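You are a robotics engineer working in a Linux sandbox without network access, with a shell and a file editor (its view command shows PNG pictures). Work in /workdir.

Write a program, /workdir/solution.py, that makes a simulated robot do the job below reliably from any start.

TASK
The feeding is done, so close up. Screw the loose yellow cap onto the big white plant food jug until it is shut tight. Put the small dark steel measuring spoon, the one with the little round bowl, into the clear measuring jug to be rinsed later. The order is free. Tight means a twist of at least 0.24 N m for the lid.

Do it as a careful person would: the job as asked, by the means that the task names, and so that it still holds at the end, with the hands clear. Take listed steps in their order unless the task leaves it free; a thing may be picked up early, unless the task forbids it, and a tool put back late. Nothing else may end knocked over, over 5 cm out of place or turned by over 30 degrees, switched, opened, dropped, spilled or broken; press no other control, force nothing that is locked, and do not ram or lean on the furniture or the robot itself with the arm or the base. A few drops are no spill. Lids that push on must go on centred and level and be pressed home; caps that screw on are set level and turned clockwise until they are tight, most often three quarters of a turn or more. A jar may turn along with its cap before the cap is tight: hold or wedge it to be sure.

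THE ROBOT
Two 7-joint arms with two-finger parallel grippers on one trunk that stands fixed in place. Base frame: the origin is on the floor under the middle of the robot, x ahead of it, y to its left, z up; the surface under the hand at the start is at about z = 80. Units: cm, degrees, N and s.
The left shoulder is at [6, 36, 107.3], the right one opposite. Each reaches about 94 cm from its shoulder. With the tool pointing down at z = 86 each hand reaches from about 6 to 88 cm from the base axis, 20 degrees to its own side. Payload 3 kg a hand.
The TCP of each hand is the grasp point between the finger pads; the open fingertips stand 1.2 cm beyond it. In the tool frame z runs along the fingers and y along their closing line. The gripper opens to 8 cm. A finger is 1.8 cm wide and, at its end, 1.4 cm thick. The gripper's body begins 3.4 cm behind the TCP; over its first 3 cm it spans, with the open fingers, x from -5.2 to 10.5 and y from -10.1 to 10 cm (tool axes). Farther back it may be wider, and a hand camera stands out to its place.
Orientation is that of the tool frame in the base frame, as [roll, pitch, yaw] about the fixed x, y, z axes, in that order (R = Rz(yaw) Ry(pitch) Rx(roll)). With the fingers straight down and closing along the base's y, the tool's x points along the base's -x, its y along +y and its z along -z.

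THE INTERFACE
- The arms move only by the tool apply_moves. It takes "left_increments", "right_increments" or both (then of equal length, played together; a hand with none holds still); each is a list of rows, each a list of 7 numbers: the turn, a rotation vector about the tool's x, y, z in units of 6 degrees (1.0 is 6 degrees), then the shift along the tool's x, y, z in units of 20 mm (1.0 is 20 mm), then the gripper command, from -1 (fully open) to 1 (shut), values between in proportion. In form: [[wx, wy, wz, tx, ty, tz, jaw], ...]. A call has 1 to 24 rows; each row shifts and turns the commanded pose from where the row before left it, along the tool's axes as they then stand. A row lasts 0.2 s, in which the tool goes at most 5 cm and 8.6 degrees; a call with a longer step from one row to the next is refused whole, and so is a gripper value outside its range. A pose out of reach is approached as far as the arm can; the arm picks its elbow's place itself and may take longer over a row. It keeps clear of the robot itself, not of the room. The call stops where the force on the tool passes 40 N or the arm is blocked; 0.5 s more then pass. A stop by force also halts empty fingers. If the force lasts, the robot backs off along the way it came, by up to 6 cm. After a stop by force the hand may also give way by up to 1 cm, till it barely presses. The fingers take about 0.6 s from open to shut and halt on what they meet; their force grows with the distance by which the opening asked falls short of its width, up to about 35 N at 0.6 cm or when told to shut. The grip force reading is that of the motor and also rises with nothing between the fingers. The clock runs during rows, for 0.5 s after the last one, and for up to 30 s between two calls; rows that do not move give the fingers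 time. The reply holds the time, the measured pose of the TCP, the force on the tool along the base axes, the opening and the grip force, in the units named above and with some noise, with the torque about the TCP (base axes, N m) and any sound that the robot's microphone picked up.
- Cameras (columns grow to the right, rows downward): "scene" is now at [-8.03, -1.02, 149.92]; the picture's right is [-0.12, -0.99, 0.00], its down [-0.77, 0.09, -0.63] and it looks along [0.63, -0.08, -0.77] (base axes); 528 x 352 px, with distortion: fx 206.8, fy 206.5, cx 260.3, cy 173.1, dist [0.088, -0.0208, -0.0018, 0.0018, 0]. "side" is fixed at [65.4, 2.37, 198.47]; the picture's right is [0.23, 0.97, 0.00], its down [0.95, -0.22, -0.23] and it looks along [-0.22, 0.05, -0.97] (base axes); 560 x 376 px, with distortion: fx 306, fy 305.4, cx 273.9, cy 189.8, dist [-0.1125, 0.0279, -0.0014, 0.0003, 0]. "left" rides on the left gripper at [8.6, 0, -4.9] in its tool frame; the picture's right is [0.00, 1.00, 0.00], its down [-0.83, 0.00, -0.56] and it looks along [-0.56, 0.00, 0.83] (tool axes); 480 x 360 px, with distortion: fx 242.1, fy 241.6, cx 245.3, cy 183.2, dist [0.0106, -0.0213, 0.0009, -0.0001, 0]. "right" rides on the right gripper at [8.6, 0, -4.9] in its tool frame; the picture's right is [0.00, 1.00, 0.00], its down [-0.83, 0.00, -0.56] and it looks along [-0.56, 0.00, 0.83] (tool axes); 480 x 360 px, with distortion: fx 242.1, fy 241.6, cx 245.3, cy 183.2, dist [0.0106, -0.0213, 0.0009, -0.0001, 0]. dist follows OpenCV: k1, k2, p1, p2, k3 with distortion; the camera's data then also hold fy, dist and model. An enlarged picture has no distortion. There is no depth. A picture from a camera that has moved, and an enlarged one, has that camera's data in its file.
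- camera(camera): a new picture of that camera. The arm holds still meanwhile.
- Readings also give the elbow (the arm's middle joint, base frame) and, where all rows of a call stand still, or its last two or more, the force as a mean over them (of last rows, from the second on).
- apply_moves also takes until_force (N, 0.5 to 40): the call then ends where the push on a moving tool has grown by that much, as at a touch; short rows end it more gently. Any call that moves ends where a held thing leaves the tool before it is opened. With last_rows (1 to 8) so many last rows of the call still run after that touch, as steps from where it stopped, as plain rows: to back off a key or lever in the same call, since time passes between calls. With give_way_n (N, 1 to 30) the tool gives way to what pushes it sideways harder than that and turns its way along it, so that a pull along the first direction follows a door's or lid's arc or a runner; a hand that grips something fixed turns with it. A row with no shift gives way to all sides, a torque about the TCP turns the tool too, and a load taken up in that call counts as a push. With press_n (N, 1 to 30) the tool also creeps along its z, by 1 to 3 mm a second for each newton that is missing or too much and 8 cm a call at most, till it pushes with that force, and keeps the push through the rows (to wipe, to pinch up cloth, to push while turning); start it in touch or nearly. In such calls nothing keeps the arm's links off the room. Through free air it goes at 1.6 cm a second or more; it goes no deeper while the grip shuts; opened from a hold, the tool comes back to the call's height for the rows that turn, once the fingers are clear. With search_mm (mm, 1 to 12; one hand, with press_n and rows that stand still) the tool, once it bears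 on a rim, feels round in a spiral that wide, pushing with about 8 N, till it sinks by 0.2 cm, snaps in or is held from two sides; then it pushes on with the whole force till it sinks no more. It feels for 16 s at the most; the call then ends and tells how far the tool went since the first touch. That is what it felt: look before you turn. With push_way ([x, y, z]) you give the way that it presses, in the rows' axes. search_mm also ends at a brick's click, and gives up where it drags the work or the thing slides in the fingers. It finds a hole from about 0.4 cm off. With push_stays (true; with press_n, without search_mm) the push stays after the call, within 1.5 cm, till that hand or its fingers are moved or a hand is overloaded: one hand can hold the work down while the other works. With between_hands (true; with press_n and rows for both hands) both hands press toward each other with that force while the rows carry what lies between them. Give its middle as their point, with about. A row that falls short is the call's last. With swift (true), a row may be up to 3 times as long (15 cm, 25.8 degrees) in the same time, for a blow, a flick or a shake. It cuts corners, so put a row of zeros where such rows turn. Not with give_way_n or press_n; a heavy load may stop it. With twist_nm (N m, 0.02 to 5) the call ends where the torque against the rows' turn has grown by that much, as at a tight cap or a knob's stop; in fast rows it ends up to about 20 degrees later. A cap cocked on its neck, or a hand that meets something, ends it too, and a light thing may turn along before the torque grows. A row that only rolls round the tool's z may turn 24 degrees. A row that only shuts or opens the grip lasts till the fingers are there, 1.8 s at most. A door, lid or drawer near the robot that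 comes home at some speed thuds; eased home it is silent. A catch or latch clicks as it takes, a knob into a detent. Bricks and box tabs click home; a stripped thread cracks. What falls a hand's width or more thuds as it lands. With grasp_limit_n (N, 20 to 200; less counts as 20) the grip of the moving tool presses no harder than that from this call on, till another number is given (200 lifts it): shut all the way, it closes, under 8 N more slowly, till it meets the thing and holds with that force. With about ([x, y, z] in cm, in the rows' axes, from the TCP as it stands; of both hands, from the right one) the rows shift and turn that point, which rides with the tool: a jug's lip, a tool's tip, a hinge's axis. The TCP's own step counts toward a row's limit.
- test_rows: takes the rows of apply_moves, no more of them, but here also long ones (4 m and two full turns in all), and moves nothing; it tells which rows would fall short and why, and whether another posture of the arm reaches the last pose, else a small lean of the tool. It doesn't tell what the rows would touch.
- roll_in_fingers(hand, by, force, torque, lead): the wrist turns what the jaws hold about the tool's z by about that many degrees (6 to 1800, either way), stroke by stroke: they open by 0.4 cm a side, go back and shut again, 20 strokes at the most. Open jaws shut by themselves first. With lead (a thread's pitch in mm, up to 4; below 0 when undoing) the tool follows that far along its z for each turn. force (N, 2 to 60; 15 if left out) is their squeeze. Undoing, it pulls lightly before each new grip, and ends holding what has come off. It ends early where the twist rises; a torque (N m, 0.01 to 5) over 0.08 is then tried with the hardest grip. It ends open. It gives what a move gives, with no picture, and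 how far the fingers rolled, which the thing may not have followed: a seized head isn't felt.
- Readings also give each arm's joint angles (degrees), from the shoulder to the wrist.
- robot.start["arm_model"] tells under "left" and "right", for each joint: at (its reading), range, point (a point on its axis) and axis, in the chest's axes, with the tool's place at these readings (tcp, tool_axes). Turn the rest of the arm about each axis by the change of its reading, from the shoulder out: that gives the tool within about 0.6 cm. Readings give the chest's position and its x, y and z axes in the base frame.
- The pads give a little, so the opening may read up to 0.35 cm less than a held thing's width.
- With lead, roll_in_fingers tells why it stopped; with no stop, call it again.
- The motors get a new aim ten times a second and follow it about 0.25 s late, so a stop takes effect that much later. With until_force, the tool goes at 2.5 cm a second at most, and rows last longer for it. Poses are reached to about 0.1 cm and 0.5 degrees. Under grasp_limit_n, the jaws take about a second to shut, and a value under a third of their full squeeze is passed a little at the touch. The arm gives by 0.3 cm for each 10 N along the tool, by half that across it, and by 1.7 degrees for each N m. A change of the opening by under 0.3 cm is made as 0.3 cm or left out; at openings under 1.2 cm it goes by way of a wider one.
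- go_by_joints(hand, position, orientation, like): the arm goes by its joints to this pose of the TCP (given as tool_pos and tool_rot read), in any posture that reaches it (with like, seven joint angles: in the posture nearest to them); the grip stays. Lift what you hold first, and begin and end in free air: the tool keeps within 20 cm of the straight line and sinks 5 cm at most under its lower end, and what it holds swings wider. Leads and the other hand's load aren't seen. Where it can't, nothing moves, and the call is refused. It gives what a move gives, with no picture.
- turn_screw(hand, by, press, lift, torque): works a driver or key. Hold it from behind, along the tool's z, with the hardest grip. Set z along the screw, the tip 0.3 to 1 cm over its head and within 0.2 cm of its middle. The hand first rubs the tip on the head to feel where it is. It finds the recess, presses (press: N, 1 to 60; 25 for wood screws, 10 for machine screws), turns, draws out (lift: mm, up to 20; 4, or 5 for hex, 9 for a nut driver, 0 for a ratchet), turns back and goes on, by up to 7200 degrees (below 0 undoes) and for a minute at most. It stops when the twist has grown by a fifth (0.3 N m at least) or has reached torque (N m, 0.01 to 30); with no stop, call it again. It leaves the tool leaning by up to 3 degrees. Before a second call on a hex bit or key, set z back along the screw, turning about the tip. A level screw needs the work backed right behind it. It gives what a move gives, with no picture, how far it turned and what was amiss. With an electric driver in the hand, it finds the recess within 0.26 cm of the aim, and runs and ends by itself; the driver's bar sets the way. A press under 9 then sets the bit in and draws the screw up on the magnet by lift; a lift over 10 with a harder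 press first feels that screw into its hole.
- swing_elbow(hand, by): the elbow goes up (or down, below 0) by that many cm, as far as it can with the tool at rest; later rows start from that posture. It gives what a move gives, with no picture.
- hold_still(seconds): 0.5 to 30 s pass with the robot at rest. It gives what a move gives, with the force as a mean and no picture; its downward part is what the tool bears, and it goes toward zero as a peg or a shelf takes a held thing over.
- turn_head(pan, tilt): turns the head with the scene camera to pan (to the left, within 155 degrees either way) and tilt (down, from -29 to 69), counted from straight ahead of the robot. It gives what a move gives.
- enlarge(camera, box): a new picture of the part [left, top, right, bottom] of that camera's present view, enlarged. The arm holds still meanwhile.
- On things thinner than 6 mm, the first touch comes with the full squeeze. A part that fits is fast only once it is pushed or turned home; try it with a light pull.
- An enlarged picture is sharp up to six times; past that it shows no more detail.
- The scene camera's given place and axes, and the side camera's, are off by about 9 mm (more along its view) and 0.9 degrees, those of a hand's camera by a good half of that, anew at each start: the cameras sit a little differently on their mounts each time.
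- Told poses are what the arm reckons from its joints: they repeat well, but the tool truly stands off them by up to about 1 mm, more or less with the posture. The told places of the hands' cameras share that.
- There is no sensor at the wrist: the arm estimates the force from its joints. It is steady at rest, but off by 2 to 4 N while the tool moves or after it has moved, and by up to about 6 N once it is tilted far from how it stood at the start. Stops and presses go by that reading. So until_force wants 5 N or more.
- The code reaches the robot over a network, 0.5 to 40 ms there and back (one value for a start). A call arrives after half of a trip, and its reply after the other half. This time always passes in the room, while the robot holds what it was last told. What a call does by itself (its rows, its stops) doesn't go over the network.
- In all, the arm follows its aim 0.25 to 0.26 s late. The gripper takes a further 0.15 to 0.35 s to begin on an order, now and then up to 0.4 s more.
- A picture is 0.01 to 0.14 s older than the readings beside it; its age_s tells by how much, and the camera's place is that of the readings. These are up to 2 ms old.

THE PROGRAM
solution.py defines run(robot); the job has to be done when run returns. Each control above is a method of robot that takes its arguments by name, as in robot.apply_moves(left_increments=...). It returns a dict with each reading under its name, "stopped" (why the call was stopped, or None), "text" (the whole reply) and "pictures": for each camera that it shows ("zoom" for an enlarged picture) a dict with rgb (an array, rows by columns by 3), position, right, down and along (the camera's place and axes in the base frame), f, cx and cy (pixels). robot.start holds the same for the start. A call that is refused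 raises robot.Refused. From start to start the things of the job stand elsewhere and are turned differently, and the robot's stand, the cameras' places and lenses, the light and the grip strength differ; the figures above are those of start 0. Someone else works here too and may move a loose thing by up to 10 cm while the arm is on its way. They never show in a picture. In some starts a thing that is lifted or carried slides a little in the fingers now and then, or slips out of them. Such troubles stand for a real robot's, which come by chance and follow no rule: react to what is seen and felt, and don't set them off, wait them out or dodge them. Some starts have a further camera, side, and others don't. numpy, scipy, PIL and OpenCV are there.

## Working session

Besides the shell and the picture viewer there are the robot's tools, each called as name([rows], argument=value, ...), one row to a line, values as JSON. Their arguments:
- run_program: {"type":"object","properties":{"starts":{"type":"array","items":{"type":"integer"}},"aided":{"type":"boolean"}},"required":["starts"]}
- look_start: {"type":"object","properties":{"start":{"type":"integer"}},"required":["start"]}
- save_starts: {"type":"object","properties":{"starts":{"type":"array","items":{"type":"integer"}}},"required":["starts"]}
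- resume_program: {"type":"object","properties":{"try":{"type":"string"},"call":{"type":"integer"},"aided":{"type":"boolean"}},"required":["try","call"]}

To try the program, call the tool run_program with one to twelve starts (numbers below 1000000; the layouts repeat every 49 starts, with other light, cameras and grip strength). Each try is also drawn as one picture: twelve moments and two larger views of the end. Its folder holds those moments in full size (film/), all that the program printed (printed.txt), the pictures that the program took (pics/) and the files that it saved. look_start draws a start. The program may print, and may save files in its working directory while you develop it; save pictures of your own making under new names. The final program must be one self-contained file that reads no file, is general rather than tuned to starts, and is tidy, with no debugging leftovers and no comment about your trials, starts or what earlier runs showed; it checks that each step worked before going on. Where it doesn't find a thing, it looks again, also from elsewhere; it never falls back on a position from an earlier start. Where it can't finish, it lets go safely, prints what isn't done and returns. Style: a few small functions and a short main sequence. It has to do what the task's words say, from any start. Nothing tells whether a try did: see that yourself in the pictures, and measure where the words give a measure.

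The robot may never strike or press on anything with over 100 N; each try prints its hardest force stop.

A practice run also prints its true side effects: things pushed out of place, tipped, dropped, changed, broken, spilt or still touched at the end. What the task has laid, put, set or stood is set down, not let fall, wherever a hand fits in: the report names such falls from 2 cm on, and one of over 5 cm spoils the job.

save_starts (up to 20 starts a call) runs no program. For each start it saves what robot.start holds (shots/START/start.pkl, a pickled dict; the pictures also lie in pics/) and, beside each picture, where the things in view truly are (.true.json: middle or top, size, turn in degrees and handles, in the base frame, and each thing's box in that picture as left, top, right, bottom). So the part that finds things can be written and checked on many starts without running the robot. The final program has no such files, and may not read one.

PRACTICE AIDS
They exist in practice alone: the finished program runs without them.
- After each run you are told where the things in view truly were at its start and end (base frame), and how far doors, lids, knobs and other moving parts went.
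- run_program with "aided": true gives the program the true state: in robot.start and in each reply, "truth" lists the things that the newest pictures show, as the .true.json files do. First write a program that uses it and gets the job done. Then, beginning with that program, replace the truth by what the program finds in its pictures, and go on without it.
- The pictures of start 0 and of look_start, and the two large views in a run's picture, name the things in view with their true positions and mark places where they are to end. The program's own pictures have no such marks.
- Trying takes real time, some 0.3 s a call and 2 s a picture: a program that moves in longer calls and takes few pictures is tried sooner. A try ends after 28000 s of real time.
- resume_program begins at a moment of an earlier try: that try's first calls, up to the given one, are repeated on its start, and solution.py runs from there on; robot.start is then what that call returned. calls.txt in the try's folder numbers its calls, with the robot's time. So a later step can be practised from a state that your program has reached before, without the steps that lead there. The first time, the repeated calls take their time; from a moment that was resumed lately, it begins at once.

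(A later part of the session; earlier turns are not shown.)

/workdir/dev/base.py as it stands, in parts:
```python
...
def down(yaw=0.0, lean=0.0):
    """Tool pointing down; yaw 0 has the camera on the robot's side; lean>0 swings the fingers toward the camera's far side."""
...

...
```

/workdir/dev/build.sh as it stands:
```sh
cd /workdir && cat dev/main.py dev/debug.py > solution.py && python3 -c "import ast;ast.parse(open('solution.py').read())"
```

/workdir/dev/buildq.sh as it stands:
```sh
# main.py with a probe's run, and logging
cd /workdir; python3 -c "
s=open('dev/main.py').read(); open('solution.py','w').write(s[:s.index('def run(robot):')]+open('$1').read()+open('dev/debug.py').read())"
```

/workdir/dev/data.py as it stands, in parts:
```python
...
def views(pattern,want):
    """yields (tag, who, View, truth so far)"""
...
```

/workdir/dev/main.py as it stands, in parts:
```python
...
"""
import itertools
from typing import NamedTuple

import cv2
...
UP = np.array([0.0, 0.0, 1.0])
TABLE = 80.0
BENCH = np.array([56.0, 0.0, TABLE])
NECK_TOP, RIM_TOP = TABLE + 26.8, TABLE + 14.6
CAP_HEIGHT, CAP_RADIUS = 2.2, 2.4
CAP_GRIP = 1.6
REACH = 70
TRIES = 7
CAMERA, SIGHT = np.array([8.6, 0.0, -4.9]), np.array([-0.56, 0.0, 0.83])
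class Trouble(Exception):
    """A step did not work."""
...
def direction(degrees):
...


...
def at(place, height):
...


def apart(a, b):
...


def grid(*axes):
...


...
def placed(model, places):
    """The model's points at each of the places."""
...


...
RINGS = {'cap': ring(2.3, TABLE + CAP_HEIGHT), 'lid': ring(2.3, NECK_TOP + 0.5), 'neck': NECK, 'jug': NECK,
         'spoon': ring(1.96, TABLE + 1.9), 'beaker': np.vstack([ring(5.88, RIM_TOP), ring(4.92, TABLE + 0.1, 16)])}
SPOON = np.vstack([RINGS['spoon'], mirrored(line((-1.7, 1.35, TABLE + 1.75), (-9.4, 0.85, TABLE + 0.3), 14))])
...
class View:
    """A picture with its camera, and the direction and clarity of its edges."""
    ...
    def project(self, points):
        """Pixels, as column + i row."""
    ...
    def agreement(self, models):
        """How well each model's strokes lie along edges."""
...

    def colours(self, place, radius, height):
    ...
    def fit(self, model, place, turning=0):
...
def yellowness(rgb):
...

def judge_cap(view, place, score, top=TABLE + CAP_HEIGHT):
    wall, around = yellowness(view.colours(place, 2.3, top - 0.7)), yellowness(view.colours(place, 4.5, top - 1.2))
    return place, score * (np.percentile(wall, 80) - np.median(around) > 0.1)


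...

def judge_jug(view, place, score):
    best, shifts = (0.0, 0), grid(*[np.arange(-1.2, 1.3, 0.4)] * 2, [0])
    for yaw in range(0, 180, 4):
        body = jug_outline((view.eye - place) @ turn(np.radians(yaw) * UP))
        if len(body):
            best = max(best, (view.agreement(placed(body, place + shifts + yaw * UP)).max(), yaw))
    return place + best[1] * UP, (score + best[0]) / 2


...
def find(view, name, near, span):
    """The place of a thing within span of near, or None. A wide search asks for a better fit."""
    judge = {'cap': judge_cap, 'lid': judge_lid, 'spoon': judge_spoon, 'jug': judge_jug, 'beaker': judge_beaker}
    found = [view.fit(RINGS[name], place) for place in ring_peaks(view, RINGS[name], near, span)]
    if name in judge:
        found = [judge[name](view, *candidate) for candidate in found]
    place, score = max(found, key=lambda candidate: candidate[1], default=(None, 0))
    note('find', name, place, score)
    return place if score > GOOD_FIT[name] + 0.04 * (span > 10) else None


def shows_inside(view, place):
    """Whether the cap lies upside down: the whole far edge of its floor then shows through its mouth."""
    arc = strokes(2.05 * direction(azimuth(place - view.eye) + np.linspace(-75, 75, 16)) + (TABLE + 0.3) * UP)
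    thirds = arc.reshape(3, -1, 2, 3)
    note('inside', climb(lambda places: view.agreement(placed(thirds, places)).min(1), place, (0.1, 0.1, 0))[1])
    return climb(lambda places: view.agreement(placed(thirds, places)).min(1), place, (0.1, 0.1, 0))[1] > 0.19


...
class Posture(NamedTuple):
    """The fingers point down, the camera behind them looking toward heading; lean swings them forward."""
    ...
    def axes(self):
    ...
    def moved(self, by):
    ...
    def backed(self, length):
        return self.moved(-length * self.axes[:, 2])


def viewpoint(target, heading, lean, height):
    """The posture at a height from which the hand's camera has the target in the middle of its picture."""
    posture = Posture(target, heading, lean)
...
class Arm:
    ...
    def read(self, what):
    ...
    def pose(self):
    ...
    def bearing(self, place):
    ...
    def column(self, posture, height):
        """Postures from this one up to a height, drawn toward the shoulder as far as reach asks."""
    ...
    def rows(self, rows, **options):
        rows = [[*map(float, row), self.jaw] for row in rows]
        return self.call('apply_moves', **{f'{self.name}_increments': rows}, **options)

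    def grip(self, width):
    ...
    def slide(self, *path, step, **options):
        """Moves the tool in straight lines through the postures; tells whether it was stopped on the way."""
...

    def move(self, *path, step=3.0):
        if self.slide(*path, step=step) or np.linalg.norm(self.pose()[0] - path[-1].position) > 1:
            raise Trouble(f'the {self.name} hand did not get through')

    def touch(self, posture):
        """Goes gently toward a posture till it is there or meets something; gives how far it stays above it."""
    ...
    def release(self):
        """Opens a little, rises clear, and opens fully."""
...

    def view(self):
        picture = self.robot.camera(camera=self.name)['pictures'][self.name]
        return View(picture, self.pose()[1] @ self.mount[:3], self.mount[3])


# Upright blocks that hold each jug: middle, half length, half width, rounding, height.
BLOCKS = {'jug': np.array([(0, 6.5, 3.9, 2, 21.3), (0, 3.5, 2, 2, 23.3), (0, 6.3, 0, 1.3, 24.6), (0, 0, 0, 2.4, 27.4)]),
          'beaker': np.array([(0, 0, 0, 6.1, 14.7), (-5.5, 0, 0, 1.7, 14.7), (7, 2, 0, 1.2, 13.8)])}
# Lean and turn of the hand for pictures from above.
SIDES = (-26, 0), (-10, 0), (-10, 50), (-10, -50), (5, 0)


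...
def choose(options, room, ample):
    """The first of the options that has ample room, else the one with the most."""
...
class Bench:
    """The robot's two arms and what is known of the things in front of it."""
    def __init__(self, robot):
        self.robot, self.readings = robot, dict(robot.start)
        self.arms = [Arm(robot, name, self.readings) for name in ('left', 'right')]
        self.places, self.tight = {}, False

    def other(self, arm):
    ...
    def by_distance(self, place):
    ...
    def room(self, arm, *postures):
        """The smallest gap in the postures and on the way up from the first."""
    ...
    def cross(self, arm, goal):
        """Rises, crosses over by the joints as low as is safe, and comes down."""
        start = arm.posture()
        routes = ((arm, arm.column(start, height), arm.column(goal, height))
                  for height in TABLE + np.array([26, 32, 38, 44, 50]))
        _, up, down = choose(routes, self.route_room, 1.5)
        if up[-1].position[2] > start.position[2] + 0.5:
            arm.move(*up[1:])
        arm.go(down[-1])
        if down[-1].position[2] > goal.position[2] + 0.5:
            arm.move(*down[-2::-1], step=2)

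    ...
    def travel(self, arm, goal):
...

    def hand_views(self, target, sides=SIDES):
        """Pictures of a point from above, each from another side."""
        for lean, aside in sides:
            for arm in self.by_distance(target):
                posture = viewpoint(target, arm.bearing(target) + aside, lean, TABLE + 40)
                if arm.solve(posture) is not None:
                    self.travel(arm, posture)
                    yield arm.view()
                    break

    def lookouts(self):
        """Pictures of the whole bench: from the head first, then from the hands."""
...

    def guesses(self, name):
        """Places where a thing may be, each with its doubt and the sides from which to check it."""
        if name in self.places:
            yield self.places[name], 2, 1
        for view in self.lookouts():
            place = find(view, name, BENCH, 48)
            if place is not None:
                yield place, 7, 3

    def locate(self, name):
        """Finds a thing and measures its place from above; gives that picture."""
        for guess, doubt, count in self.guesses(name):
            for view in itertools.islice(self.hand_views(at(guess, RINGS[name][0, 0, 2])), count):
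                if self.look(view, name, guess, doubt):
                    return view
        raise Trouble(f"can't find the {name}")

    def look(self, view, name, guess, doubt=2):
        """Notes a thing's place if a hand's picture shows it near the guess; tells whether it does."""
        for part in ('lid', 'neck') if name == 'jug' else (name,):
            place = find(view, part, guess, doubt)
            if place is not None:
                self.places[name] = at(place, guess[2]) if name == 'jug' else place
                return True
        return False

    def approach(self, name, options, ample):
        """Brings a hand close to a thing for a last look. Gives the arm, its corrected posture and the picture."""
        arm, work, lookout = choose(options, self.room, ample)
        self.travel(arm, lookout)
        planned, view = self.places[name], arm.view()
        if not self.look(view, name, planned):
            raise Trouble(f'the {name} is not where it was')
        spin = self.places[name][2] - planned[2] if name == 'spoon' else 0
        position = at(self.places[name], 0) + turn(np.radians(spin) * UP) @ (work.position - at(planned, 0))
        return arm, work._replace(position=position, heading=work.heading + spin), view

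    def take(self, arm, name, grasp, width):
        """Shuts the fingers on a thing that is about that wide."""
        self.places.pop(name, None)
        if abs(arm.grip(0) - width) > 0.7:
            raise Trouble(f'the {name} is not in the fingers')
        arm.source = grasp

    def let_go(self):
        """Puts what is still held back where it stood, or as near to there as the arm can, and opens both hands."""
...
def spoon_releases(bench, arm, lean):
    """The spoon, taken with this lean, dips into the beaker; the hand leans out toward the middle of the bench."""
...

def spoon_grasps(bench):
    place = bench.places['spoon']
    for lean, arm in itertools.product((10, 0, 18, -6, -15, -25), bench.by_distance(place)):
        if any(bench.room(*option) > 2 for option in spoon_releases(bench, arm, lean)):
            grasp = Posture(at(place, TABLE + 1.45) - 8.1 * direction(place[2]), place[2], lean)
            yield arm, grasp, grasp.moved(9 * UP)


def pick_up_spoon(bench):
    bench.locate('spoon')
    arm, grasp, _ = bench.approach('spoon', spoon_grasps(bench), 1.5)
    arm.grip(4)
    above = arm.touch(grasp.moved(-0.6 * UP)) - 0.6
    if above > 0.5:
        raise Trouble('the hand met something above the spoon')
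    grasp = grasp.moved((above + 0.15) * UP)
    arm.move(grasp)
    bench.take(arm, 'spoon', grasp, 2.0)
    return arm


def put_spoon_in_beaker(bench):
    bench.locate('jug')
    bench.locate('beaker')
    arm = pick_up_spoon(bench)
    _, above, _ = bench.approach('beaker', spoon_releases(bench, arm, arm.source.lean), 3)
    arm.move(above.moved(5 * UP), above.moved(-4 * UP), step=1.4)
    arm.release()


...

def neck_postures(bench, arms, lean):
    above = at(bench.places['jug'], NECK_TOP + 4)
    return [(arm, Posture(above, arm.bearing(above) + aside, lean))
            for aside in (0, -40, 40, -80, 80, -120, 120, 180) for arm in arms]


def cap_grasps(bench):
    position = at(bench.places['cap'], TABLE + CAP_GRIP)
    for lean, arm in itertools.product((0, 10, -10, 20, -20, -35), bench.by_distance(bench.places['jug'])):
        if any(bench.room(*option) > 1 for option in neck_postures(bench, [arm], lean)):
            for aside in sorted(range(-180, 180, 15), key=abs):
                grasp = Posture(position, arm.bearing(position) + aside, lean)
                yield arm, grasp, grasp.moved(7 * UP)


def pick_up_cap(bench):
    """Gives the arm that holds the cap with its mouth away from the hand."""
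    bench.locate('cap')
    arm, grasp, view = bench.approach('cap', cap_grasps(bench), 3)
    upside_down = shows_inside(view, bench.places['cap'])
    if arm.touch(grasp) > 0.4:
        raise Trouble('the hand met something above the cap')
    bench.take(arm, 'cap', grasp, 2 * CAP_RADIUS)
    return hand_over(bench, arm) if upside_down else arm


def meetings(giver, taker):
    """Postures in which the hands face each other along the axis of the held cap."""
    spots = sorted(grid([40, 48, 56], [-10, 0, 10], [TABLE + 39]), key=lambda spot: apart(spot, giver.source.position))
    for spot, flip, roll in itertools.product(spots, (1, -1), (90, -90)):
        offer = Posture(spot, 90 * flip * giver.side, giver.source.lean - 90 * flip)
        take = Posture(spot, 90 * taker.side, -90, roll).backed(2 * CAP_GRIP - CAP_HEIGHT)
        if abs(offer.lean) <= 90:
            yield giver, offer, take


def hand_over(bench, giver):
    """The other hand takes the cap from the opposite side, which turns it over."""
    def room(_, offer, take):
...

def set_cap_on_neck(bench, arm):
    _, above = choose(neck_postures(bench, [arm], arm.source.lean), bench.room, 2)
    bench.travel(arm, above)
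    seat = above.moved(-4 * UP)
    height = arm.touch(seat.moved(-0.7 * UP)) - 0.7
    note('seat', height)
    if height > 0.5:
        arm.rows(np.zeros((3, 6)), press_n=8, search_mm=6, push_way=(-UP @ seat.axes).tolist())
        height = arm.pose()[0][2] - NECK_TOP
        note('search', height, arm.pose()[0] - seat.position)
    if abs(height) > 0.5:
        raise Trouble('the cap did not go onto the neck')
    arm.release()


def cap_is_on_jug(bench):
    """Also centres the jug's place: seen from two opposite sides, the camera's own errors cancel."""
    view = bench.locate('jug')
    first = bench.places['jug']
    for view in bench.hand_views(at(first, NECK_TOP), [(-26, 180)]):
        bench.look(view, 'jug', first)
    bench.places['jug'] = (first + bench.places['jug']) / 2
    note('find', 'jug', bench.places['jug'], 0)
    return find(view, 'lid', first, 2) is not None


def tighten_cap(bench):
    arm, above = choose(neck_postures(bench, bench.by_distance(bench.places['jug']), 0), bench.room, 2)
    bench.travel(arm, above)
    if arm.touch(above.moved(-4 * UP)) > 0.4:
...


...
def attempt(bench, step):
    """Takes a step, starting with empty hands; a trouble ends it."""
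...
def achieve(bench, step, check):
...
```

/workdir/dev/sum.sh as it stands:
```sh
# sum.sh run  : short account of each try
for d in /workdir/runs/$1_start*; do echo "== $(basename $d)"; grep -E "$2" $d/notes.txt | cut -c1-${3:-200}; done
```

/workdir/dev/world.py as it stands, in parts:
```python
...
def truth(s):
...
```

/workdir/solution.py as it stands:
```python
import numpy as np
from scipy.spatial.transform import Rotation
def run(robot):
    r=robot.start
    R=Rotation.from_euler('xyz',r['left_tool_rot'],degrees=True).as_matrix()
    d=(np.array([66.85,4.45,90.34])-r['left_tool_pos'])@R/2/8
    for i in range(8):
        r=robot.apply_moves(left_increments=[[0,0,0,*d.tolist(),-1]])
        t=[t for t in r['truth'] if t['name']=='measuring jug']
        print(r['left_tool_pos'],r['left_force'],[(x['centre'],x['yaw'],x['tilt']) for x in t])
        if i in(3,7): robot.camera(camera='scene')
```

```bash
cd /workdir && cp dev/main.py dev/main_v3.py && python3 - <<'E'
s=open('dev/main.py').read()
def rep(a,b):
    global s
    assert s.count(a)==1,(s.count(a),a)
    s=s.replace(a,b)
def between(a,b,new):
    global s
    i=s.index(a); j=s.index(b,i); s=s[:i]+new+s[j:]
rep("TRIES = 7","TRIES = 10")
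rep("""        return self.moved(-length * self.axes[:, 2])
""","""        return self.moved(-length * self.axes[:, 2])

    def resembles(self, other):
        return apart(self.position, other.position) < 3 and np.trace(self.axes.T @ other.axes) > 2.88
""")
rep("""    def move(self, *path, step=3.0):
        if self.slide(*path, step=step) or""","""    def move(self, *path, step=3.0, **options):
        if self.slide(*path, step=step, **options) or""")
rep("arm.move(*down[-2::-1], step=2)","arm.move(*down[-2::-1], step=2, until_force=10)")
between("    def view(self):","\n\n# Upright blocks",'''    def view(self, zoom=False):
        """A picture from the hand's camera, or an enlarged one of its middle."""
        p = self.robot.camera(camera=self.name)['pictures'][self.name]
        if zoom:
            box = np.array([p['cx'], p['cy']] * 2) + p['f'] / np.array([-6, -8, 6, 8])
            p = self.robot.enlarge(camera=self.name, box=box.astype(int).tolist())['pictures']['zoom']
        return View(p, self.pose()[1] @ self.mount[:3], self.mount[3])
''')
rep("self.places, self.tight = {}, False","self.places, self.tight = {}, False\n        self.tried = []  # postures that have not led to a grasp")
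rep("def hand_views(self, target, sides=SIDES):","def hand_views(self, target, sides=SIDES, zoom=False):")
rep("yield arm.view()","yield arm.view(zoom)")
rep("""        arm, work, lookout = choose(options, self.room, ample)
        self.travel(arm, lookout)
        planned, view = self.places[name], arm.view()
        if not self.look(view, name, planned):""","""        options = sorted(options, key=lambda option: sum(map(option[1].resembles, self.tried)))
        arm, work, lookout = choose(options, self.room, ample)
        self.tried.append(work)
        self.travel(arm, lookout)
        planned = self.places[name]
        if not self.look(arm.view(), name, planned):""")
rep("Gives the arm, its corrected posture and the picture.","Gives the arm and its corrected posture.")
rep("heading=work.heading + spin), view","heading=work.heading + spin)")
rep("        arm.source = grasp\n","        arm.source, self.tried = grasp, []\n")
between("def spoon_grasps","def put_spoon_in_beaker",'''def spoon_grasps(bench):
    """By the handle or by the bowl; first by the end that lies toward the middle of the bench."""
    bowl, yaw = at(bench.places['spoon'], TABLE + 1.45), bench.places['spoon'][2]
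    ends = sorted([(bowl - 8.1 * direction(yaw), yaw), (bowl, yaw + 180)], key=lambda end: apart(end[0], BENCH))
    for end, lean, arm in itertools.product(ends, (10, 0, 18, -6, -15, -25), bench.by_distance(bowl)):
        if any(bench.room(*option) > 2 for option in spoon_releases(bench, arm, lean)):
            yield arm, Posture(*end, lean), Posture(*end, lean).moved(9 * UP)


def pick_up_spoon(bench):
    bench.locate('spoon')
    arm, grasp = bench.approach('spoon', spoon_grasps(bench), 1.5)
    width = 2.0 if apart(grasp.position, bench.places['spoon']) > 4 else 3.9
    arm.grip(width + 2)
    above = arm.touch(grasp.moved(-0.6 * UP)) - 0.6
    if above > 0.5:
        raise Trouble('the hand met something above the spoon')
    grasp = grasp.moved((above + 0.15) * UP)
    arm.move(grasp)
    bench.take(arm, 'spoon', grasp, width)
    return arm


''')
rep("_, above, _ = bench.approach('beaker'","_, above = bench.approach('beaker'")
between("def neck_postures","def meetings",'''def neck_postures(bench, arms, lean):
    above = at(bench.places['jug'], NECK_TOP + 4)
    for aside, arm in itertools.product((0, -40, 40, -80, 80, -120, 120, 180), arms):
        posture = Posture(above, arm.bearing(above) + aside, lean)
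        yield arm, posture, arm.column(posture, NECK_TOP + 11)[-1]


def cap_grasps(bench, upside_down):
    """The arm nearer to the jug is to end up with the cap."""
    position, arms = at(bench.places['cap'], TABLE + CAP_GRIP), bench.by_distance(bench.places['jug'])
    for lean, arm in itertools.product((0, 10, -10, 20, -20, -35, -50), arms[::-1] if upside_down else arms):
        if upside_down or any(bench.room(*option) > 1 for option in neck_postures(bench, [arm], lean)):
            for aside in sorted(range(-180, 180, 15), key=abs):
                grasp = Posture(position, arm.bearing(position) + aside, lean)
                yield arm, grasp, grasp.moved(7 * UP)


def cap_is_upside_down(bench):
    place = bench.places['cap']
    for view in bench.hand_views(at(place, TABLE + 1), SLANTS, zoom=True):
        seen = find(view, 'cap', place, 2)
        if seen is not None:
            return shows_inside(view, seen)
    return False


def pick_up_cap(bench):
    """Gives the arm that holds the cap with its mouth away from the hand."""
    bench.locate('cap')
    upside_down = cap_is_upside_down(bench)
    arm, grasp = bench.approach('cap', cap_grasps(bench, upside_down), 3)
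    if arm.touch(grasp) > 0.4:
        raise Trouble('the hand met something above the cap')
    bench.take(arm, 'cap', grasp, 2 * CAP_RADIUS)
    return hand_over(bench, arm) if upside_down else arm


''')
rep("SIDES = (-26, 0), (-10, 0), (-10, 50), (-10, -50), (5, 0)","SIDES = (-26, 0), (-10, 0), (-10, 50), (-10, -50), (5, 0)\nSLANTS = [(0, aside) for aside in (0, 40, -40, 80, -80)]")
between("def set_cap_on_neck","def cap_is_on_jug",'''def set_cap_on_neck(bench, arm):
    """A cap that rests on the neck's rim stands 1.7 cm too high; it may also have slid a little in the fingers."""
    _, above = bench.approach('jug', neck_postures(bench, [arm], arm.source.lean), 2)
    arm.move(above, step=2)
    height = arm.touch(above.moved(-5.4 * UP)) - 1.4
    note('seat', height)
    if height > 0.5:
        arm.rows(np.zeros((3, 6)), press_n=8, search_mm=6, push_way=(-UP @ above.axes).tolist())
        height = arm.pose()[0][2] - NECK_TOP
        note('search', height, arm.pose()[0] - above.position)
    if abs(height) > 1.1:
        raise Trouble('the cap did not go onto the neck')
    arm.release()


''')
rep("arm, above = choose(neck_postures(bench, bench.by_distance(bench.places['jug']), 0), bench.room, 2)","arm, above, _ = choose(neck_postures(bench, bench.by_distance(bench.places['jug']), 0), bench.room, 2)")
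open('dev/main.py','w').write(s)
E
cat > dev/t40.py <<'E'
import sys,time,pickle,types,glob,os; sys.path.insert(0,'dev')
import main; from main import *; import world
np.set_printoptions(precision=1,suppress=True,linewidth=200)
last=[None]
def note(*a): last[0]=a
main.note=note
d=pickle.load(open('shots/0/start.pkl','rb')); b=Bench(types.SimpleNamespace(start=d)); n=0; t0=time.time()
for s in range(49):
    try: t=world.truth(s)
    except KeyError: continue
    n+=1
    b.places={'jug':np.r_[t['jug'],t['jyaw']],'beaker':np.r_[t['meas'],270],'cap':np.r_[t['cap'],0],'spoon':np.r_[t['spoon']+4.1*direction(-25)[:2],-25]}
    a,p,l=choose(spoon_grasps(b),b.room,1.5); r1=last[0][-1]
    a2,q,l=choose(cap_grasps(b,False),b.room,3); r2=last[0][-1]
    _,k,l=choose(neck_postures(b,[a2],q.lean),b.room,2); r3=last[0][-1]
    if p.lean!=10 or p.heading!=-25 or q.lean or r1<1.5 or r2<3 or r3<2: print(s,a.name,p.heading,p.lean,round(r1,1),'|',a2.name,q.lean,round(r2,1),round(r3,1))
print(n,time.time()-t0)
E
python3 dev/t40.py
```

```text
0 left -25.0 10 2.1 | left -35 3.0 2.3
3 left -25.0 10 2.1 | left 10 3.8 2.3
4 right -25.0 0 3.6 | left 20 1.4 2.3
6 left -25.0 10 2.1 | right 20 3.2 2.3
7 left -25.0 10 2.1 | left -50 3.1 2.3
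8 right -25.0 0 3.1 | left 20 2.8 2.3
18 left -25.0 10 1.7 | left 20 2.5 2.3
22 left -25.0 10 2.1 | right 10 3.5 2.3
29 left -25.0 10 2.1 | right -50 2.9 2.3
36 left -25.0 10 2.1 | right 20 3.2 2.3
40 left -25.0 0 1.9 | right 10 3.1 2.3
46 right -25.0 0 1.2 | left 20 2.4 2.3
48 right -25.0 -6 2.0 | right 20 3.7 2.3
49 26.773690462112427
```

```bash
cd /workdir && sed -i "s/cap_grasps(bench, upside_down), 3)/cap_grasps(bench, upside_down), 2)/" dev/main.py && sed -i 's/b.room,3); r2/b.room,2); r2/; s/r2<3/r2<2/' dev/t40.py && python3 dev/t40.py
cat > dev/probe4.py <<'E'
def run(robot):
    """upright and upturned cap, enlarged from several sides; then the spoon turned round and taken by the bowl"""
    bench = Bench(robot)
    bench.locate('jug'); bench.locate('beaker')
    def survey():
        bench.locate('cap'); place = bench.places['cap']
        for view in bench.hand_views(at(place, TABLE + 1), SLANTS, zoom=True):
            seen = find(view, 'cap', place, 2)
            if seen is not None: shows_inside(view, seen)
    def flip(bench):
        bench.locate('cap')
        arm, grasp = bench.approach('cap', cap_grasps(bench, True), 2)
        arm.touch(grasp); bench.take(arm, 'cap', grasp, 4.8); hand_over(bench, arm); bench.let_go(); return True
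    def spin(bench):
        arm = pick_up_spoon(bench)
        s = arm.source
        arm.source = s._replace(heading=s.heading + 180, position=s.position + 4 * direction(s.heading) + [0, 3, 0]); bench.let_go(); return True
    survey()
    any(attempt(bench, flip) for _ in range(3))
    survey()
    any(attempt(bench, spin) for _ in range(3))
    if not achieve(bench, put_spoon_in_beaker, spoon_is_in_beaker):
        print('Not done: the spoon is not in the measuring jug.')
    if not achieve(bench, close_jug, jug_is_shut):
        print('Not done: the cap is not screwed tight on the plant food jug.')
    attempt(bench, Bench.park)
E
sed -i '1i TRIES = 4' dev/probe4.py; sh dev/buildq.sh dev/probe4.py
```

```text
0 left -25.0 10 2.1 | left -35 2.5 2.3
4 right -25.0 0 3.6 | left 20 1.4 2.3
6 left -25.0 10 2.1 | left 10 2.3 2.3
7 left -25.0 10 2.1 | left 10 2.7 2.3
8 right -25.0 0 3.1 | left 20 2.1 2.3
18 left -25.0 10 1.7 | left 20 2.1 2.3
29 left -25.0 10 2.1 | left 10 2.6 2.3
36 left -25.0 10 2.1 | right 20 3.2 2.3
40 left -25.0 0 1.9 | right 0 2.2 2.3
46 right -25.0 0 1.2 | left 20 2.2 2.3
48 right -25.0 -6 2.0 | right 10 2.5 2.3
49 15.236903190612793
```

run_program(starts=[227,228,229,231,233,234], aided=true)

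```text
start 227: the program ran to its end; ended at 379 s after 178 calls; force stops 0; side effects: none; picture: runs/033_start227/film.png
truly, at the start (base frame, cm): plant food jug middle [48.7, -26.0, 93.4], turned 75.0 degrees; measuring spoon middle [76.0, 5.6, 80.4], turned -25.0 degrees; measuring jug middle [57.1, 21.5, 87.3], turned -90.0 degrees
truly, at the end (base frame, cm): plant food jug middle [48.7, -26.0, 93.4], turned 71.0 degrees; measuring spoon middle [56.8, 23.5, 84.0], turned 113.0 degrees; measuring jug middle [56.9, 21.7, 87.3], turned -90.0 degrees; grow bag rim middle [37.9, 58.6, 99.3]; lid middle [48.7, -26.0, 106.1], turned 55.0 degrees

start 228: the program ran to its end; ended at 508 s after 254 calls; force stops 0; side effects: none; picture: runs/033_start228/film.png
truly, at the start (base frame, cm): plant food jug middle [33.7, -20.0, 93.4], turned 112.0 degrees; measuring spoon middle [76.0, 0.6, 80.4], turned -25.0 degrees; measuring jug middle [57.1, 16.5, 87.3], turned -90.0 degrees
truly, at the end (base frame, cm): plant food jug middle [33.6, -20.0, 93.4], turned 108.0 degrees; measuring spoon middle [56.4, 19.8, 85.1], turned -67.0 degrees; measuring jug middle [57.1, 16.6, 87.3], turned -90.0 degrees; grow bag rim middle [37.9, 53.6, 99.3]; lid middle [33.6, -20.0, 106.1], turned -5.0 degrees
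flip: the thing slipped out of the fingers
flip: the thing slipped out of the fingers
spin: the thing slipped out of the fingers
put_spoon_in_beaker: the thing slipped out of the fingers

start 229: the program ran to its end; ended at 499 s after 257 calls; force stops 0; side effects: none; picture: runs/033_start229/film.png
truly, at the start (base frame, cm): plant food jug middle [26.9, -17.6, 93.4], turned -130.0 degrees; measuring spoon middle [76.0, 5.6, 80.4], turned -25.0 degrees; measuring jug middle [57.1, 21.5, 87.3], turned -90.0 degrees; sack top middle [95.4, -24.5, 113.2]; pouch top middle [76.9, -10.8, 92.7]
truly, at the end (base frame, cm): plant food jug middle [26.9, -17.6, 93.4], turned -131.0 degrees; measuring spoon middle [57.0, 23.5, 84.0], turned 112.0 degrees; measuring jug middle [57.1, 21.6, 87.3], turned -90.0 degrees; grow bag rim middle [37.9, 58.6, 99.3]; lid middle [26.9, -17.6, 106.1], turned 142.0 degrees
flip: the thing slipped out of the fingers
put_spoon_in_beaker: the spoon is not where it was
put_spoon_in_beaker: the thing slipped out of the fingers

start 231: the program ran to its end; ended at 526 s after 251 calls; force stops 0; side effects: none; picture: runs/033_start231/film.png
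truly, at the start (base frame, cm): plant food jug middle [48.2, -12.9, 93.4], turned -74.0 degrees; measuring spoon middle [81.0, 0.6, 80.4], turned -25.0 degrees; measuring jug middle [62.1, 16.5, 87.3], turned -90.0 degrees
truly, at the end (base frame, cm): plant food jug middle [48.1, -12.9, 93.4], turned -77.0 degrees; measuring spoon middle [62.2, 20.0, 85.0], turned -83.0 degrees; measuring jug middle [62.1, 16.5, 87.3], turned -90.0 degrees; grow bag rim middle [42.9, 53.6, 99.3]
put_spoon_in_beaker: the hand met something above the spoon
put_spoon_in_beaker: the hand met something above the spoon
put_spoon_in_beaker: the hand met something above the spoon

start 233: the program ran to its end; ended at 497 s after 299 calls; force stops 0; side effects: none; picture: runs/033_start233/film.png
truly, at the start (base frame, cm): plant food jug middle [54.1, -17.9, 93.4], turned 113.0 degrees; measuring spoon middle [81.0, 5.6, 80.4], turned -25.0 degrees; measuring jug middle [62.1, 21.5, 87.3], turned -90.0 degrees
truly, at the end (base frame, cm): plant food jug middle [54.1, -17.9, 93.4], turned 108.0 degrees; measuring spoon middle [81.5, 4.9, 80.4], turned -85.0 degrees; measuring jug middle [62.1, 21.5, 87.3], turned -90.0 degrees; grow bag rim middle [42.9, 58.6, 99.3]
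put_spoon_in_beaker: can't find the spoon
put_spoon_in_beaker: can't find the spoon
put_spoon_in_beaker: can't find the spoon
put_spoon_in_beaker: can't find the spoon
Not done: the spoon is not in the measuring jug.

start 234: the program ran to its end; ended at 379 s after 182 calls; force stops 0; side effects: none; picture: runs/033_start234/film.png
truly, at the start (base frame, cm): plant food jug middle [33.2, -14.6, 93.4], turned 100.0 degrees; measuring spoon middle [76.0, 10.6, 80.4], turned -25.0 degrees; measuring jug middle [57.1, 26.5, 87.3], turned -90.0 degrees
truly, at the end (base frame, cm): plant food jug middle [33.2, -14.6, 93.4], turned 98.0 degrees; measuring spoon middle [56.8, 28.4, 83.9], turned 112.0 degrees; measuring jug middle [57.1, 26.6, 87.3], turned -90.0 degrees; grow bag rim middle [37.9, 63.6, 99.3]
```

```bash
cd /workdir; sh dev/sum.sh 033 "dark|inside|seat|search|roll |TRUTH lid.*81\.[01]\].*tilt 1[0-9][0-9]" 60 | sed 's/the twist.*//; s/TRUTH lid.*tilt/FLIP/; s/\[.*\]//' | tr '\n' ' ' | sed 's/==/\n==/g; s/  */ /g; s/inside //g'; echo; for s in 229 231 233; do echo == $s; grep -B4 "TROUBLE put_spoon" runs/033_start$s/notes.txt | grep -E "find|choose|TROUBLE|touch|TRUTH" | sed 's/ T=\[[^]]*\]//; s/apply_moves //' | cut -c1-150; done; grep "TRUTH measuring spoon" runs/033_start233/notes.txt | tail -8
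```

```text
== 033_start227 0.01 0.04 0.02 0.01 0.02 FLIP 179 0.42 0.58 0.56 0.38 0.34 dark 0.17 0.39 seat 1.64 search 0.18 roll 246.00 
== 033_start228 0.01 0.04 0.01 0.08 0.02 FLIP 180 FLIP 180 0.02 0.03 0.04 0.04 0.04 dark 0.94 dark 0.18 0.04 seat 1.64 search 0.19 roll 256.00 
== 033_start229 0.02 0.04 0.03 0.01 0.03 FLIP 180 0.40 0.32 0.37 0.28 0.41 dark 0.98 dark 0.98 dark 0.11 0.38 seat 1.47 search -0.07 roll 256.00 
== 033_start231 0.01 0.06 0.02 0.03 0.01 0.42 0.55 0.54 0.43 0.41 dark 0.98 dark 0.97 dark 0.96 dark 0.16 0.42 seat 1.55 search 0.03 roll 232.00 
== 033_start233 0.04 0.06 0.03 0.02 0.02 0.52 0.59 0.57 0.36 0.47 dark 1.01 dark 1.01 dark 1.01 dark 1.02 0.55 seat 1.60 search 0.13 roll 232.00 
== 033_start234 0.01 0.02 0.01 0.02 -0.00 FLIP 180 0.51 0.55 0.50 0.49 0.45 dark 0.20 0.43 seat 1.64 search 0.08 roll 255.00 
== 229
    find spoon [ 68.99  11.87 154.25] 0.00 ERR [ 0.1  -0.06] yaw 155.0
    TROUBLE put_spoon_in_beaker the spoon is not where it was
    choose left [55.99 24.94 99.5 ] -62.84 -48.00 0.00 room 3.70
    TROUBLE put_spoon_in_beaker the thing slipped out of the fingers
== 231
    find spoon [86.06 -3.35 64.62] 0.42 ERR [-0.09  0.21] yaw -55.0
121 slide<touch t=231.4 left [81.35, -1.46, 87.23] [179.8, 10.1, 164.8] w=3.96 F=[-0.3, -0.4, 1.2]  
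122 slide<touch t=232.5 left [81.26, -1.71, 87.1] [-179.8, 10.3, 167.2] w=3.96 F=[0.8, -0.7, 0.1] stopped in row 3 (left hand): the force on the tool 
    TROUBLE put_spoon_in_beaker the hand met something above the spoon
143 slide<touch t=273.4 left [82.04, 2.08, 89.56] [-180.0, 10.1, 112.7] w=3.96 F=[1.2, -0.2, 1.4]  
144 slide<touch t=277.8 left [81.87, 3.71, 88.33] [179.4, 10.3, 93.6] w=3.96 F=[1.4, 0.1, 0.6]  
145 slide<touch t=278.8 left [81.87, 3.93, 88.11] [179.5, 10.3, 91.6] w=3.96 F=[1.3, 0.3, 1.0]  
    TROUBLE put_spoon_in_beaker the hand met something above the spoon
166 slide<touch t=316.7 left [82.13, 2.24, 89.7] [179.8, 10.1, 112.6] w=3.96 F=[-0.1, 0.0, -0.1]  
167 slide<touch t=318.6 left [82.08, 2.7, 89.18] [179.6, 10.3, 105.9] w=3.96 F=[1.8, 0.9, 1.6]  
168 slide<touch t=319.6 left [82.2, 3.05, 88.99] [179.5, 10.4, 103.6] w=3.96 F=[1.5, 1.3, 0.1]  
    TROUBLE put_spoon_in_beaker the hand met something above the spoon
== 233
    find spoon [102.12  14.55 328.  ] 0.00 ERR [20.33 13.74] yaw -86.0
    TROUBLE put_spoon_in_beaker can't find the spoon
    find spoon [ 98.43  21.75 168.25] 0.37 ERR [16.64 20.94] yaw -86.0
    TROUBLE put_spoon_in_beaker can't find the spoon
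    find spoon [102.29  14.47 328.12] 0.00 ERR [20.51 13.66] yaw -86.0
    TROUBLE put_spoon_in_beaker can't find the spoon
    find spoon [ 98.62  21.72 168.12] 0.35 ERR [16.84 20.91] yaw -86.0
    TROUBLE put_spoon_in_beaker can't find the spoon
    TRUTH measuring spoon [81.0, 5.6, 80.4] yaw -25.0 tilt 10
    TRUTH measuring spoon [81.1, 5.7, 104.7] yaw -25.0 tilt 10
    TRUTH measuring spoon [79.3, 5.5, 104.9] yaw -85.0 tilt 10
    TRUTH measuring spoon [81.5, 4.8, 85.3] yaw -85.0 tilt 10
    TRUTH measuring spoon [81.5, 4.9, 80.4] yaw -86.0 tilt 10
```

```bash
cd /workdir && grep -n "find spoon" runs/033_start233/notes.txt | sed -n '4,22p' | cut -c1-120; grep -B2 "TROUBLE put_spoon_in_beaker the spoon is not" runs/033_start229/notes.txt | cut -c1-100; grep -B6 "TROUBLE put_spoon" runs/033_start231/notes.txt | grep camera | cut -c1-60; grep -B1 "find spoon" runs/033_start233/notes.txt | grep -E "^[0-9]" | cut -c1-50 | sed -n '4,20p' | tr '\n' ';'
```

```text
166:    find spoon [ 83.26 -26.16 221.25] 0.35 ERR [  1.47 -26.97] yaw -86.0
170:    find spoon [ 43.49   9.8  261.25] 0.28 ERR [-38.29   8.99] yaw -86.0
174:    find spoon [ 75.43 -19.74 342.62] 0.00 ERR [ -6.35 -20.55] yaw -86.0
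178:    find spoon [70.01 18.01  4.88] 0.00 ERR [-11.78  17.2 ] yaw -86.0
182:    find spoon [ 82.84 -26.39 147.5 ] 0.29 ERR [  1.06 -27.2 ] yaw -86.0
185:    find spoon [ 44.58  10.24 336.25] 0.00 ERR [-37.2    9.43] yaw -86.0
189:    find spoon [ 44.8   10.38 253.88] 0.00 ERR [-36.98   9.57] yaw -86.0
193:    find spoon [ 82.43 -12.29 132.25] 0.32 ERR [  0.64 -13.1 ] yaw -86.0
197:    find spoon [ 98.63  21.87 168.  ] 0.38 ERR [16.85 21.06] yaw -86.0
201:    find spoon [102.12  14.55 328.  ] 0.00 ERR [20.33 13.74] yaw -86.0
219:    find spoon [ 83.26 -26.16 221.25] 0.35 ERR [  1.47 -26.97] yaw -86.0
223:    find spoon [ 43.36  10.28 248.5 ] 0.28 ERR [-38.42   9.47] yaw -86.0
227:    find spoon [ 75.49 -19.76 313.88] 0.00 ERR [ -6.29 -20.57] yaw -86.0
231:    find spoon [70.01 18.01  4.88] 0.00 ERR [-11.78  17.2 ] yaw -86.0
235:    find spoon [ 83.22 -25.9  297.25] 0.28 ERR [  1.43 -26.71] yaw -86.0
238:    find spoon [ 44.2   10.04 333.38] 0.00 ERR [-37.59   9.23] yaw -86.0
242:    find spoon [44.47  8.71  9.5 ] 0.00 ERR [-37.32   7.9 ] yaw -86.0
246:    find spoon [ 44.83  10.45 296.88] 0.00 ERR [-36.96   9.64] yaw -86.0
250:    find spoon [ 98.43  21.75 168.25] 0.37 ERR [16.64 20.94] yaw -86.0
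152 camera view<approach<pick_up_spoon<put_spoon_in_beaker<attempt
    find spoon [ 68.99  11.87 154.25] 0.00 ERR [ 0.1  -0.06] yaw 155.0
    TROUBLE put_spoon_in_beaker the spoon is not where it was
119 camera view<approach<pick_up_spoon<put_spoon_in_beaker<a
141 camera view<approach<pick_up_spoon<put_spoon_in_beaker<a
164 camera view<approach<pick_up_spoon<put_spoon_in_beaker<a
112 enlarge head_view<lookouts<guesses<locate<pick;115 enlarge head_view<lookouts<guesses<locate<pick;118 enlarge head_view<lookouts<guesses<locate<pick;121 enlarge head_view<lookouts<guesses<locate<pick;124 enlarge head_view<lookouts<guesses<locate<pick;126 camera view<hand_views<lookouts<guesses<locate;129 camera view<hand_views<lookouts<guesses<locate;132 camera view<hand_views<lookouts<guesses<locate;135 camera view<hand_views<lookouts<guesses<locate;138 camera view<hand_views<locate<pick_up_spoon<pu;150 enlarge head_view<lookouts<guesses<locate<pick;153 enlarge head_view<lookouts<guesses<locate<pick;156 enlarge head_view<lookouts<guesses<locate<pick;159 enlarge head_view<lookouts<guesses<locate<pick;162 enlarge head_view<lookouts<guesses<locate<pick;164 camera view<hand_views<lookouts<guesses<locate;167 camera view<hand_views<lookouts<guesses<locate;
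```

```bash
cd /workdir && python3 dev/show.py 4 400 033/229:152 033/231:119,141,164 033/233:112,118,132,135
```

```text
(no output)
```

View /workdir/dev/a.png

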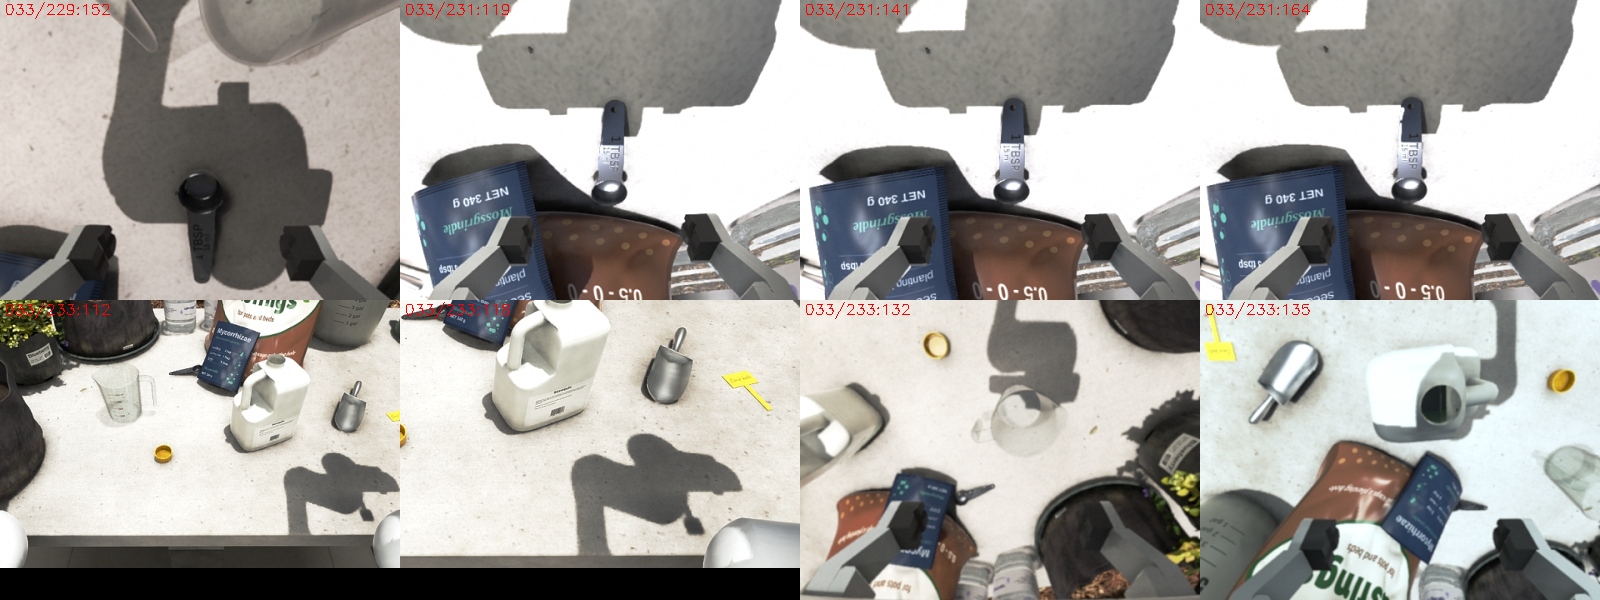

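```bash
cd /workdir && cat > dev/ed.py <<'E'
s=open('/workdir/dev/main.py').read()
def rep(a,b):
    global s
    assert s.count(a)==1,(s.count(a),a)
    s=s.replace(a,b)
def between(a,b,new):
    global s
    i=s.index(a); j=s.index(b,i); s=s[:i]+new+s[j:]
def save(): open('/workdir/dev/main.py','w').write(s)
E
cd dev && python3 - <<'E'
from ed import *
rep("import itertools\n","import itertools\nfrom functools import partial\n")
between("def judge_cap","def judge_jug",'''def judge_cap(view, place, score, top):
    wall, around = yellowness(view.colours(place, 2.3, top - 0.7)), yellowness(view.colours(place, 4.5, top - 1.2))
    return place, score * (np.percentile(wall, 80) - np.median(around) > 0.1)


def judge_spoon(view, place, score, yaws):
    """Its bowl is round and dark; seen from close by it gleams or is darker than a shadow."""
    turned = grid(place[:1], place[1:2], yaws)
    place, score = view.fit(SPOON, turned[view.agreement(placed(SPOON, turned)).argmax()], 1)
    rim = view.agreement(placed(RINGS['spoon'], place))[0]
    around, *bowl = [view.colours(place, radius, TABLE + height).mean(-1)
                     for radius, height in ((3.3, 1), (1.5, 1.9), (0.9, 1.5), (0.4, 1.5))]
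    dark = np.median(bowl[0]) < 0.65 * np.median(around)
    steel = max(np.percentile(bowl, 95), np.percentile(around, 20)) > 2 * np.percentile(bowl, 10)
    far = np.linalg.norm(view.eye - at(place, TABLE)) > 65
    return place, (score + rim) / 2 * (rim > 0.31 and dark and (steel or far))


''')
rep("""    judge = {'cap': judge_cap, 'lid': judge_lid, 'spoon': judge_spoon, 'jug': judge_jug, 'beaker': judge_beaker}
""","""    yaws = near[2] + np.arange(-15, 16, 3) if span <= 2 else range(0, 360, 3)
    judge = {'cap': partial(judge_cap, top=TABLE + CAP_HEIGHT), 'lid': partial(judge_cap, top=NECK_TOP + 0.5),
             'spoon': partial(judge_spoon, yaws=yaws), 'jug': judge_jug, 'beaker': judge_beaker}
""")
rep("[1] > 0.19","[1] > 0.18")
between("    def guesses","    def look(self",'''    def guesses(self, name):
        """Places where a thing may be: where it was last, then wherever a lookout shows it."""
        if name in self.places:
            yield self.places[name]
        for view in self.lookouts():
            place = find(view, name, BENCH, 48)
            if place is not None:
                yield place

    def locate(self, name):
        """Finds a thing and measures its place from above; gives that picture."""
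        for guess in self.guesses(name):
            for view in itertools.islice(self.hand_views(at(guess, RINGS[name][0, 0, 2])), 3):
                if self.look(view, name, guess, 7):
                    return view
        raise Trouble(f"can't find the {name}")

''')
rep("        self.places.pop(name, None)\n","")
save()
E
cat > t41.py <<'E'
from data import *
out=[]; main.note=lambda *a: out.append(a)
G={2:[],7:[]}
for pat in ('024_*','03[013]_*'):
  for tag,who,v,T in views(pat,lambda who,h:'pick_up_spoon' in who and 'lookouts' not in who or who.startswith('view<hand_views<locate<pick_up_sp')):
    t=T['measuring spoon']; c=np.r_[np.array(t['centre'][:2])+4.1*direction(t['yaw'])[:2],t['yaw']]
    if t['centre'][2]>82 or abs(v.project(at(c,81))-(240+180j))>90: continue
    span=2 if 'approach' in who else 7
    find(v,'spoon',c,span); _,_,p,s=out[-1]
    G[span].append((round(s,2),tag,round(apart(p,c),1),round((p[2]-c[2]+180)%360-180),t['tilt']))
for k in G: print(k,len(G[k]),[tuple(map(str,x)) for x in sorted(G[k])[:8]],'\n  wrong',[tuple(map(str,x)) for x in G[k] if x[0]>.33 and (x[2]>1.2 or abs(x[3])>6)])
E
python3 t41.py
```

```text
2 62 [('0.0', '033/229:152', '0.1', '-1', '10'), ('0.38', '024/40:22', '0.2', '0', '10'), ('0.38', '024/64:22', '0.3', '0', '10'), ('0.38', '031/222:22', '0.2', '0', '10'), ('0.38', '031/222:53', '0.6', '1', '10'), ('0.38', '033/229:166', '0.4', '0', '10'), ('0.39', '024/0:22', '0.4', '0', '10'), ('0.39', '024/18:23', '0.6', '0', '10')] 
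  wrong []
7 89 [('0.4', '033/231:115', '0.3', '2', '10'), ('0.41', '033/231:160', '0.4', '0', '10'), ('0.42', '033/231:137', '0.5', '0', '10'), ('0.43', '030/211:47', '0.2', '0', '10'), ('0.43', '031/222:49', '0.2', '0', '10'), ('0.43', '031/226:19', '0.4', '1', '10'), ('0.43', '033/231:183', '0.5', '0', '10'), ('0.44', '030/198:19', '0.2', '0', '10')] 
  wrong []
```

```bash
cd /workdir/dev && cat > t42.py <<'E'
from data import *
for tag,who,v,T in views('033_start229',lambda who,h:'approach<pick_up_spoon' in who):
    t=T['measuring spoon']; place=v.fit(SPOON,np.r_[np.array(t['centre'][:2])+4.1*direction(t['yaw'])[:2],t['yaw']],1)[0]
    around,*bowl=[v.colours(place,r,TABLE+h).mean(-1) for r,h in ((3.3,1),(1.5,1.9),(.9,1.5),(.4,1.5))]
    print(tag,np.median(bowl[0]),np.median(around),np.percentile(bowl,[10,95]),np.percentile(around,20),v.agreement(placed(RINGS['spoon'],place)))
E
python3 t42.py
```

```text
033/229:120 26.64774 178.05055 [ 22.44 224.39] 86.180466 [0.35]
033/229:152 15.975698 70.703705 [13.21 65.7 ] 47.648216 [0.3]
033/229:166 16.467228 75.28246 [10.83 42.57] 51.173306 [0.35]
033/229:194 27.007622 76.00682 [20.51 76.35] 62.7684 [0.32]
```

```bash
cd /workdir && sed -i 's/rim > 0.31/rim > 0.28/' dev/main.py && sh dev/build.sh && python3 -c "print([245+k for k in (0,3,4,6,7,8,18,29,36,40,46,48)])"
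```

```text
[245, 248, 249, 251, 252, 253, 263, 274, 281, 285, 291, 293]
```

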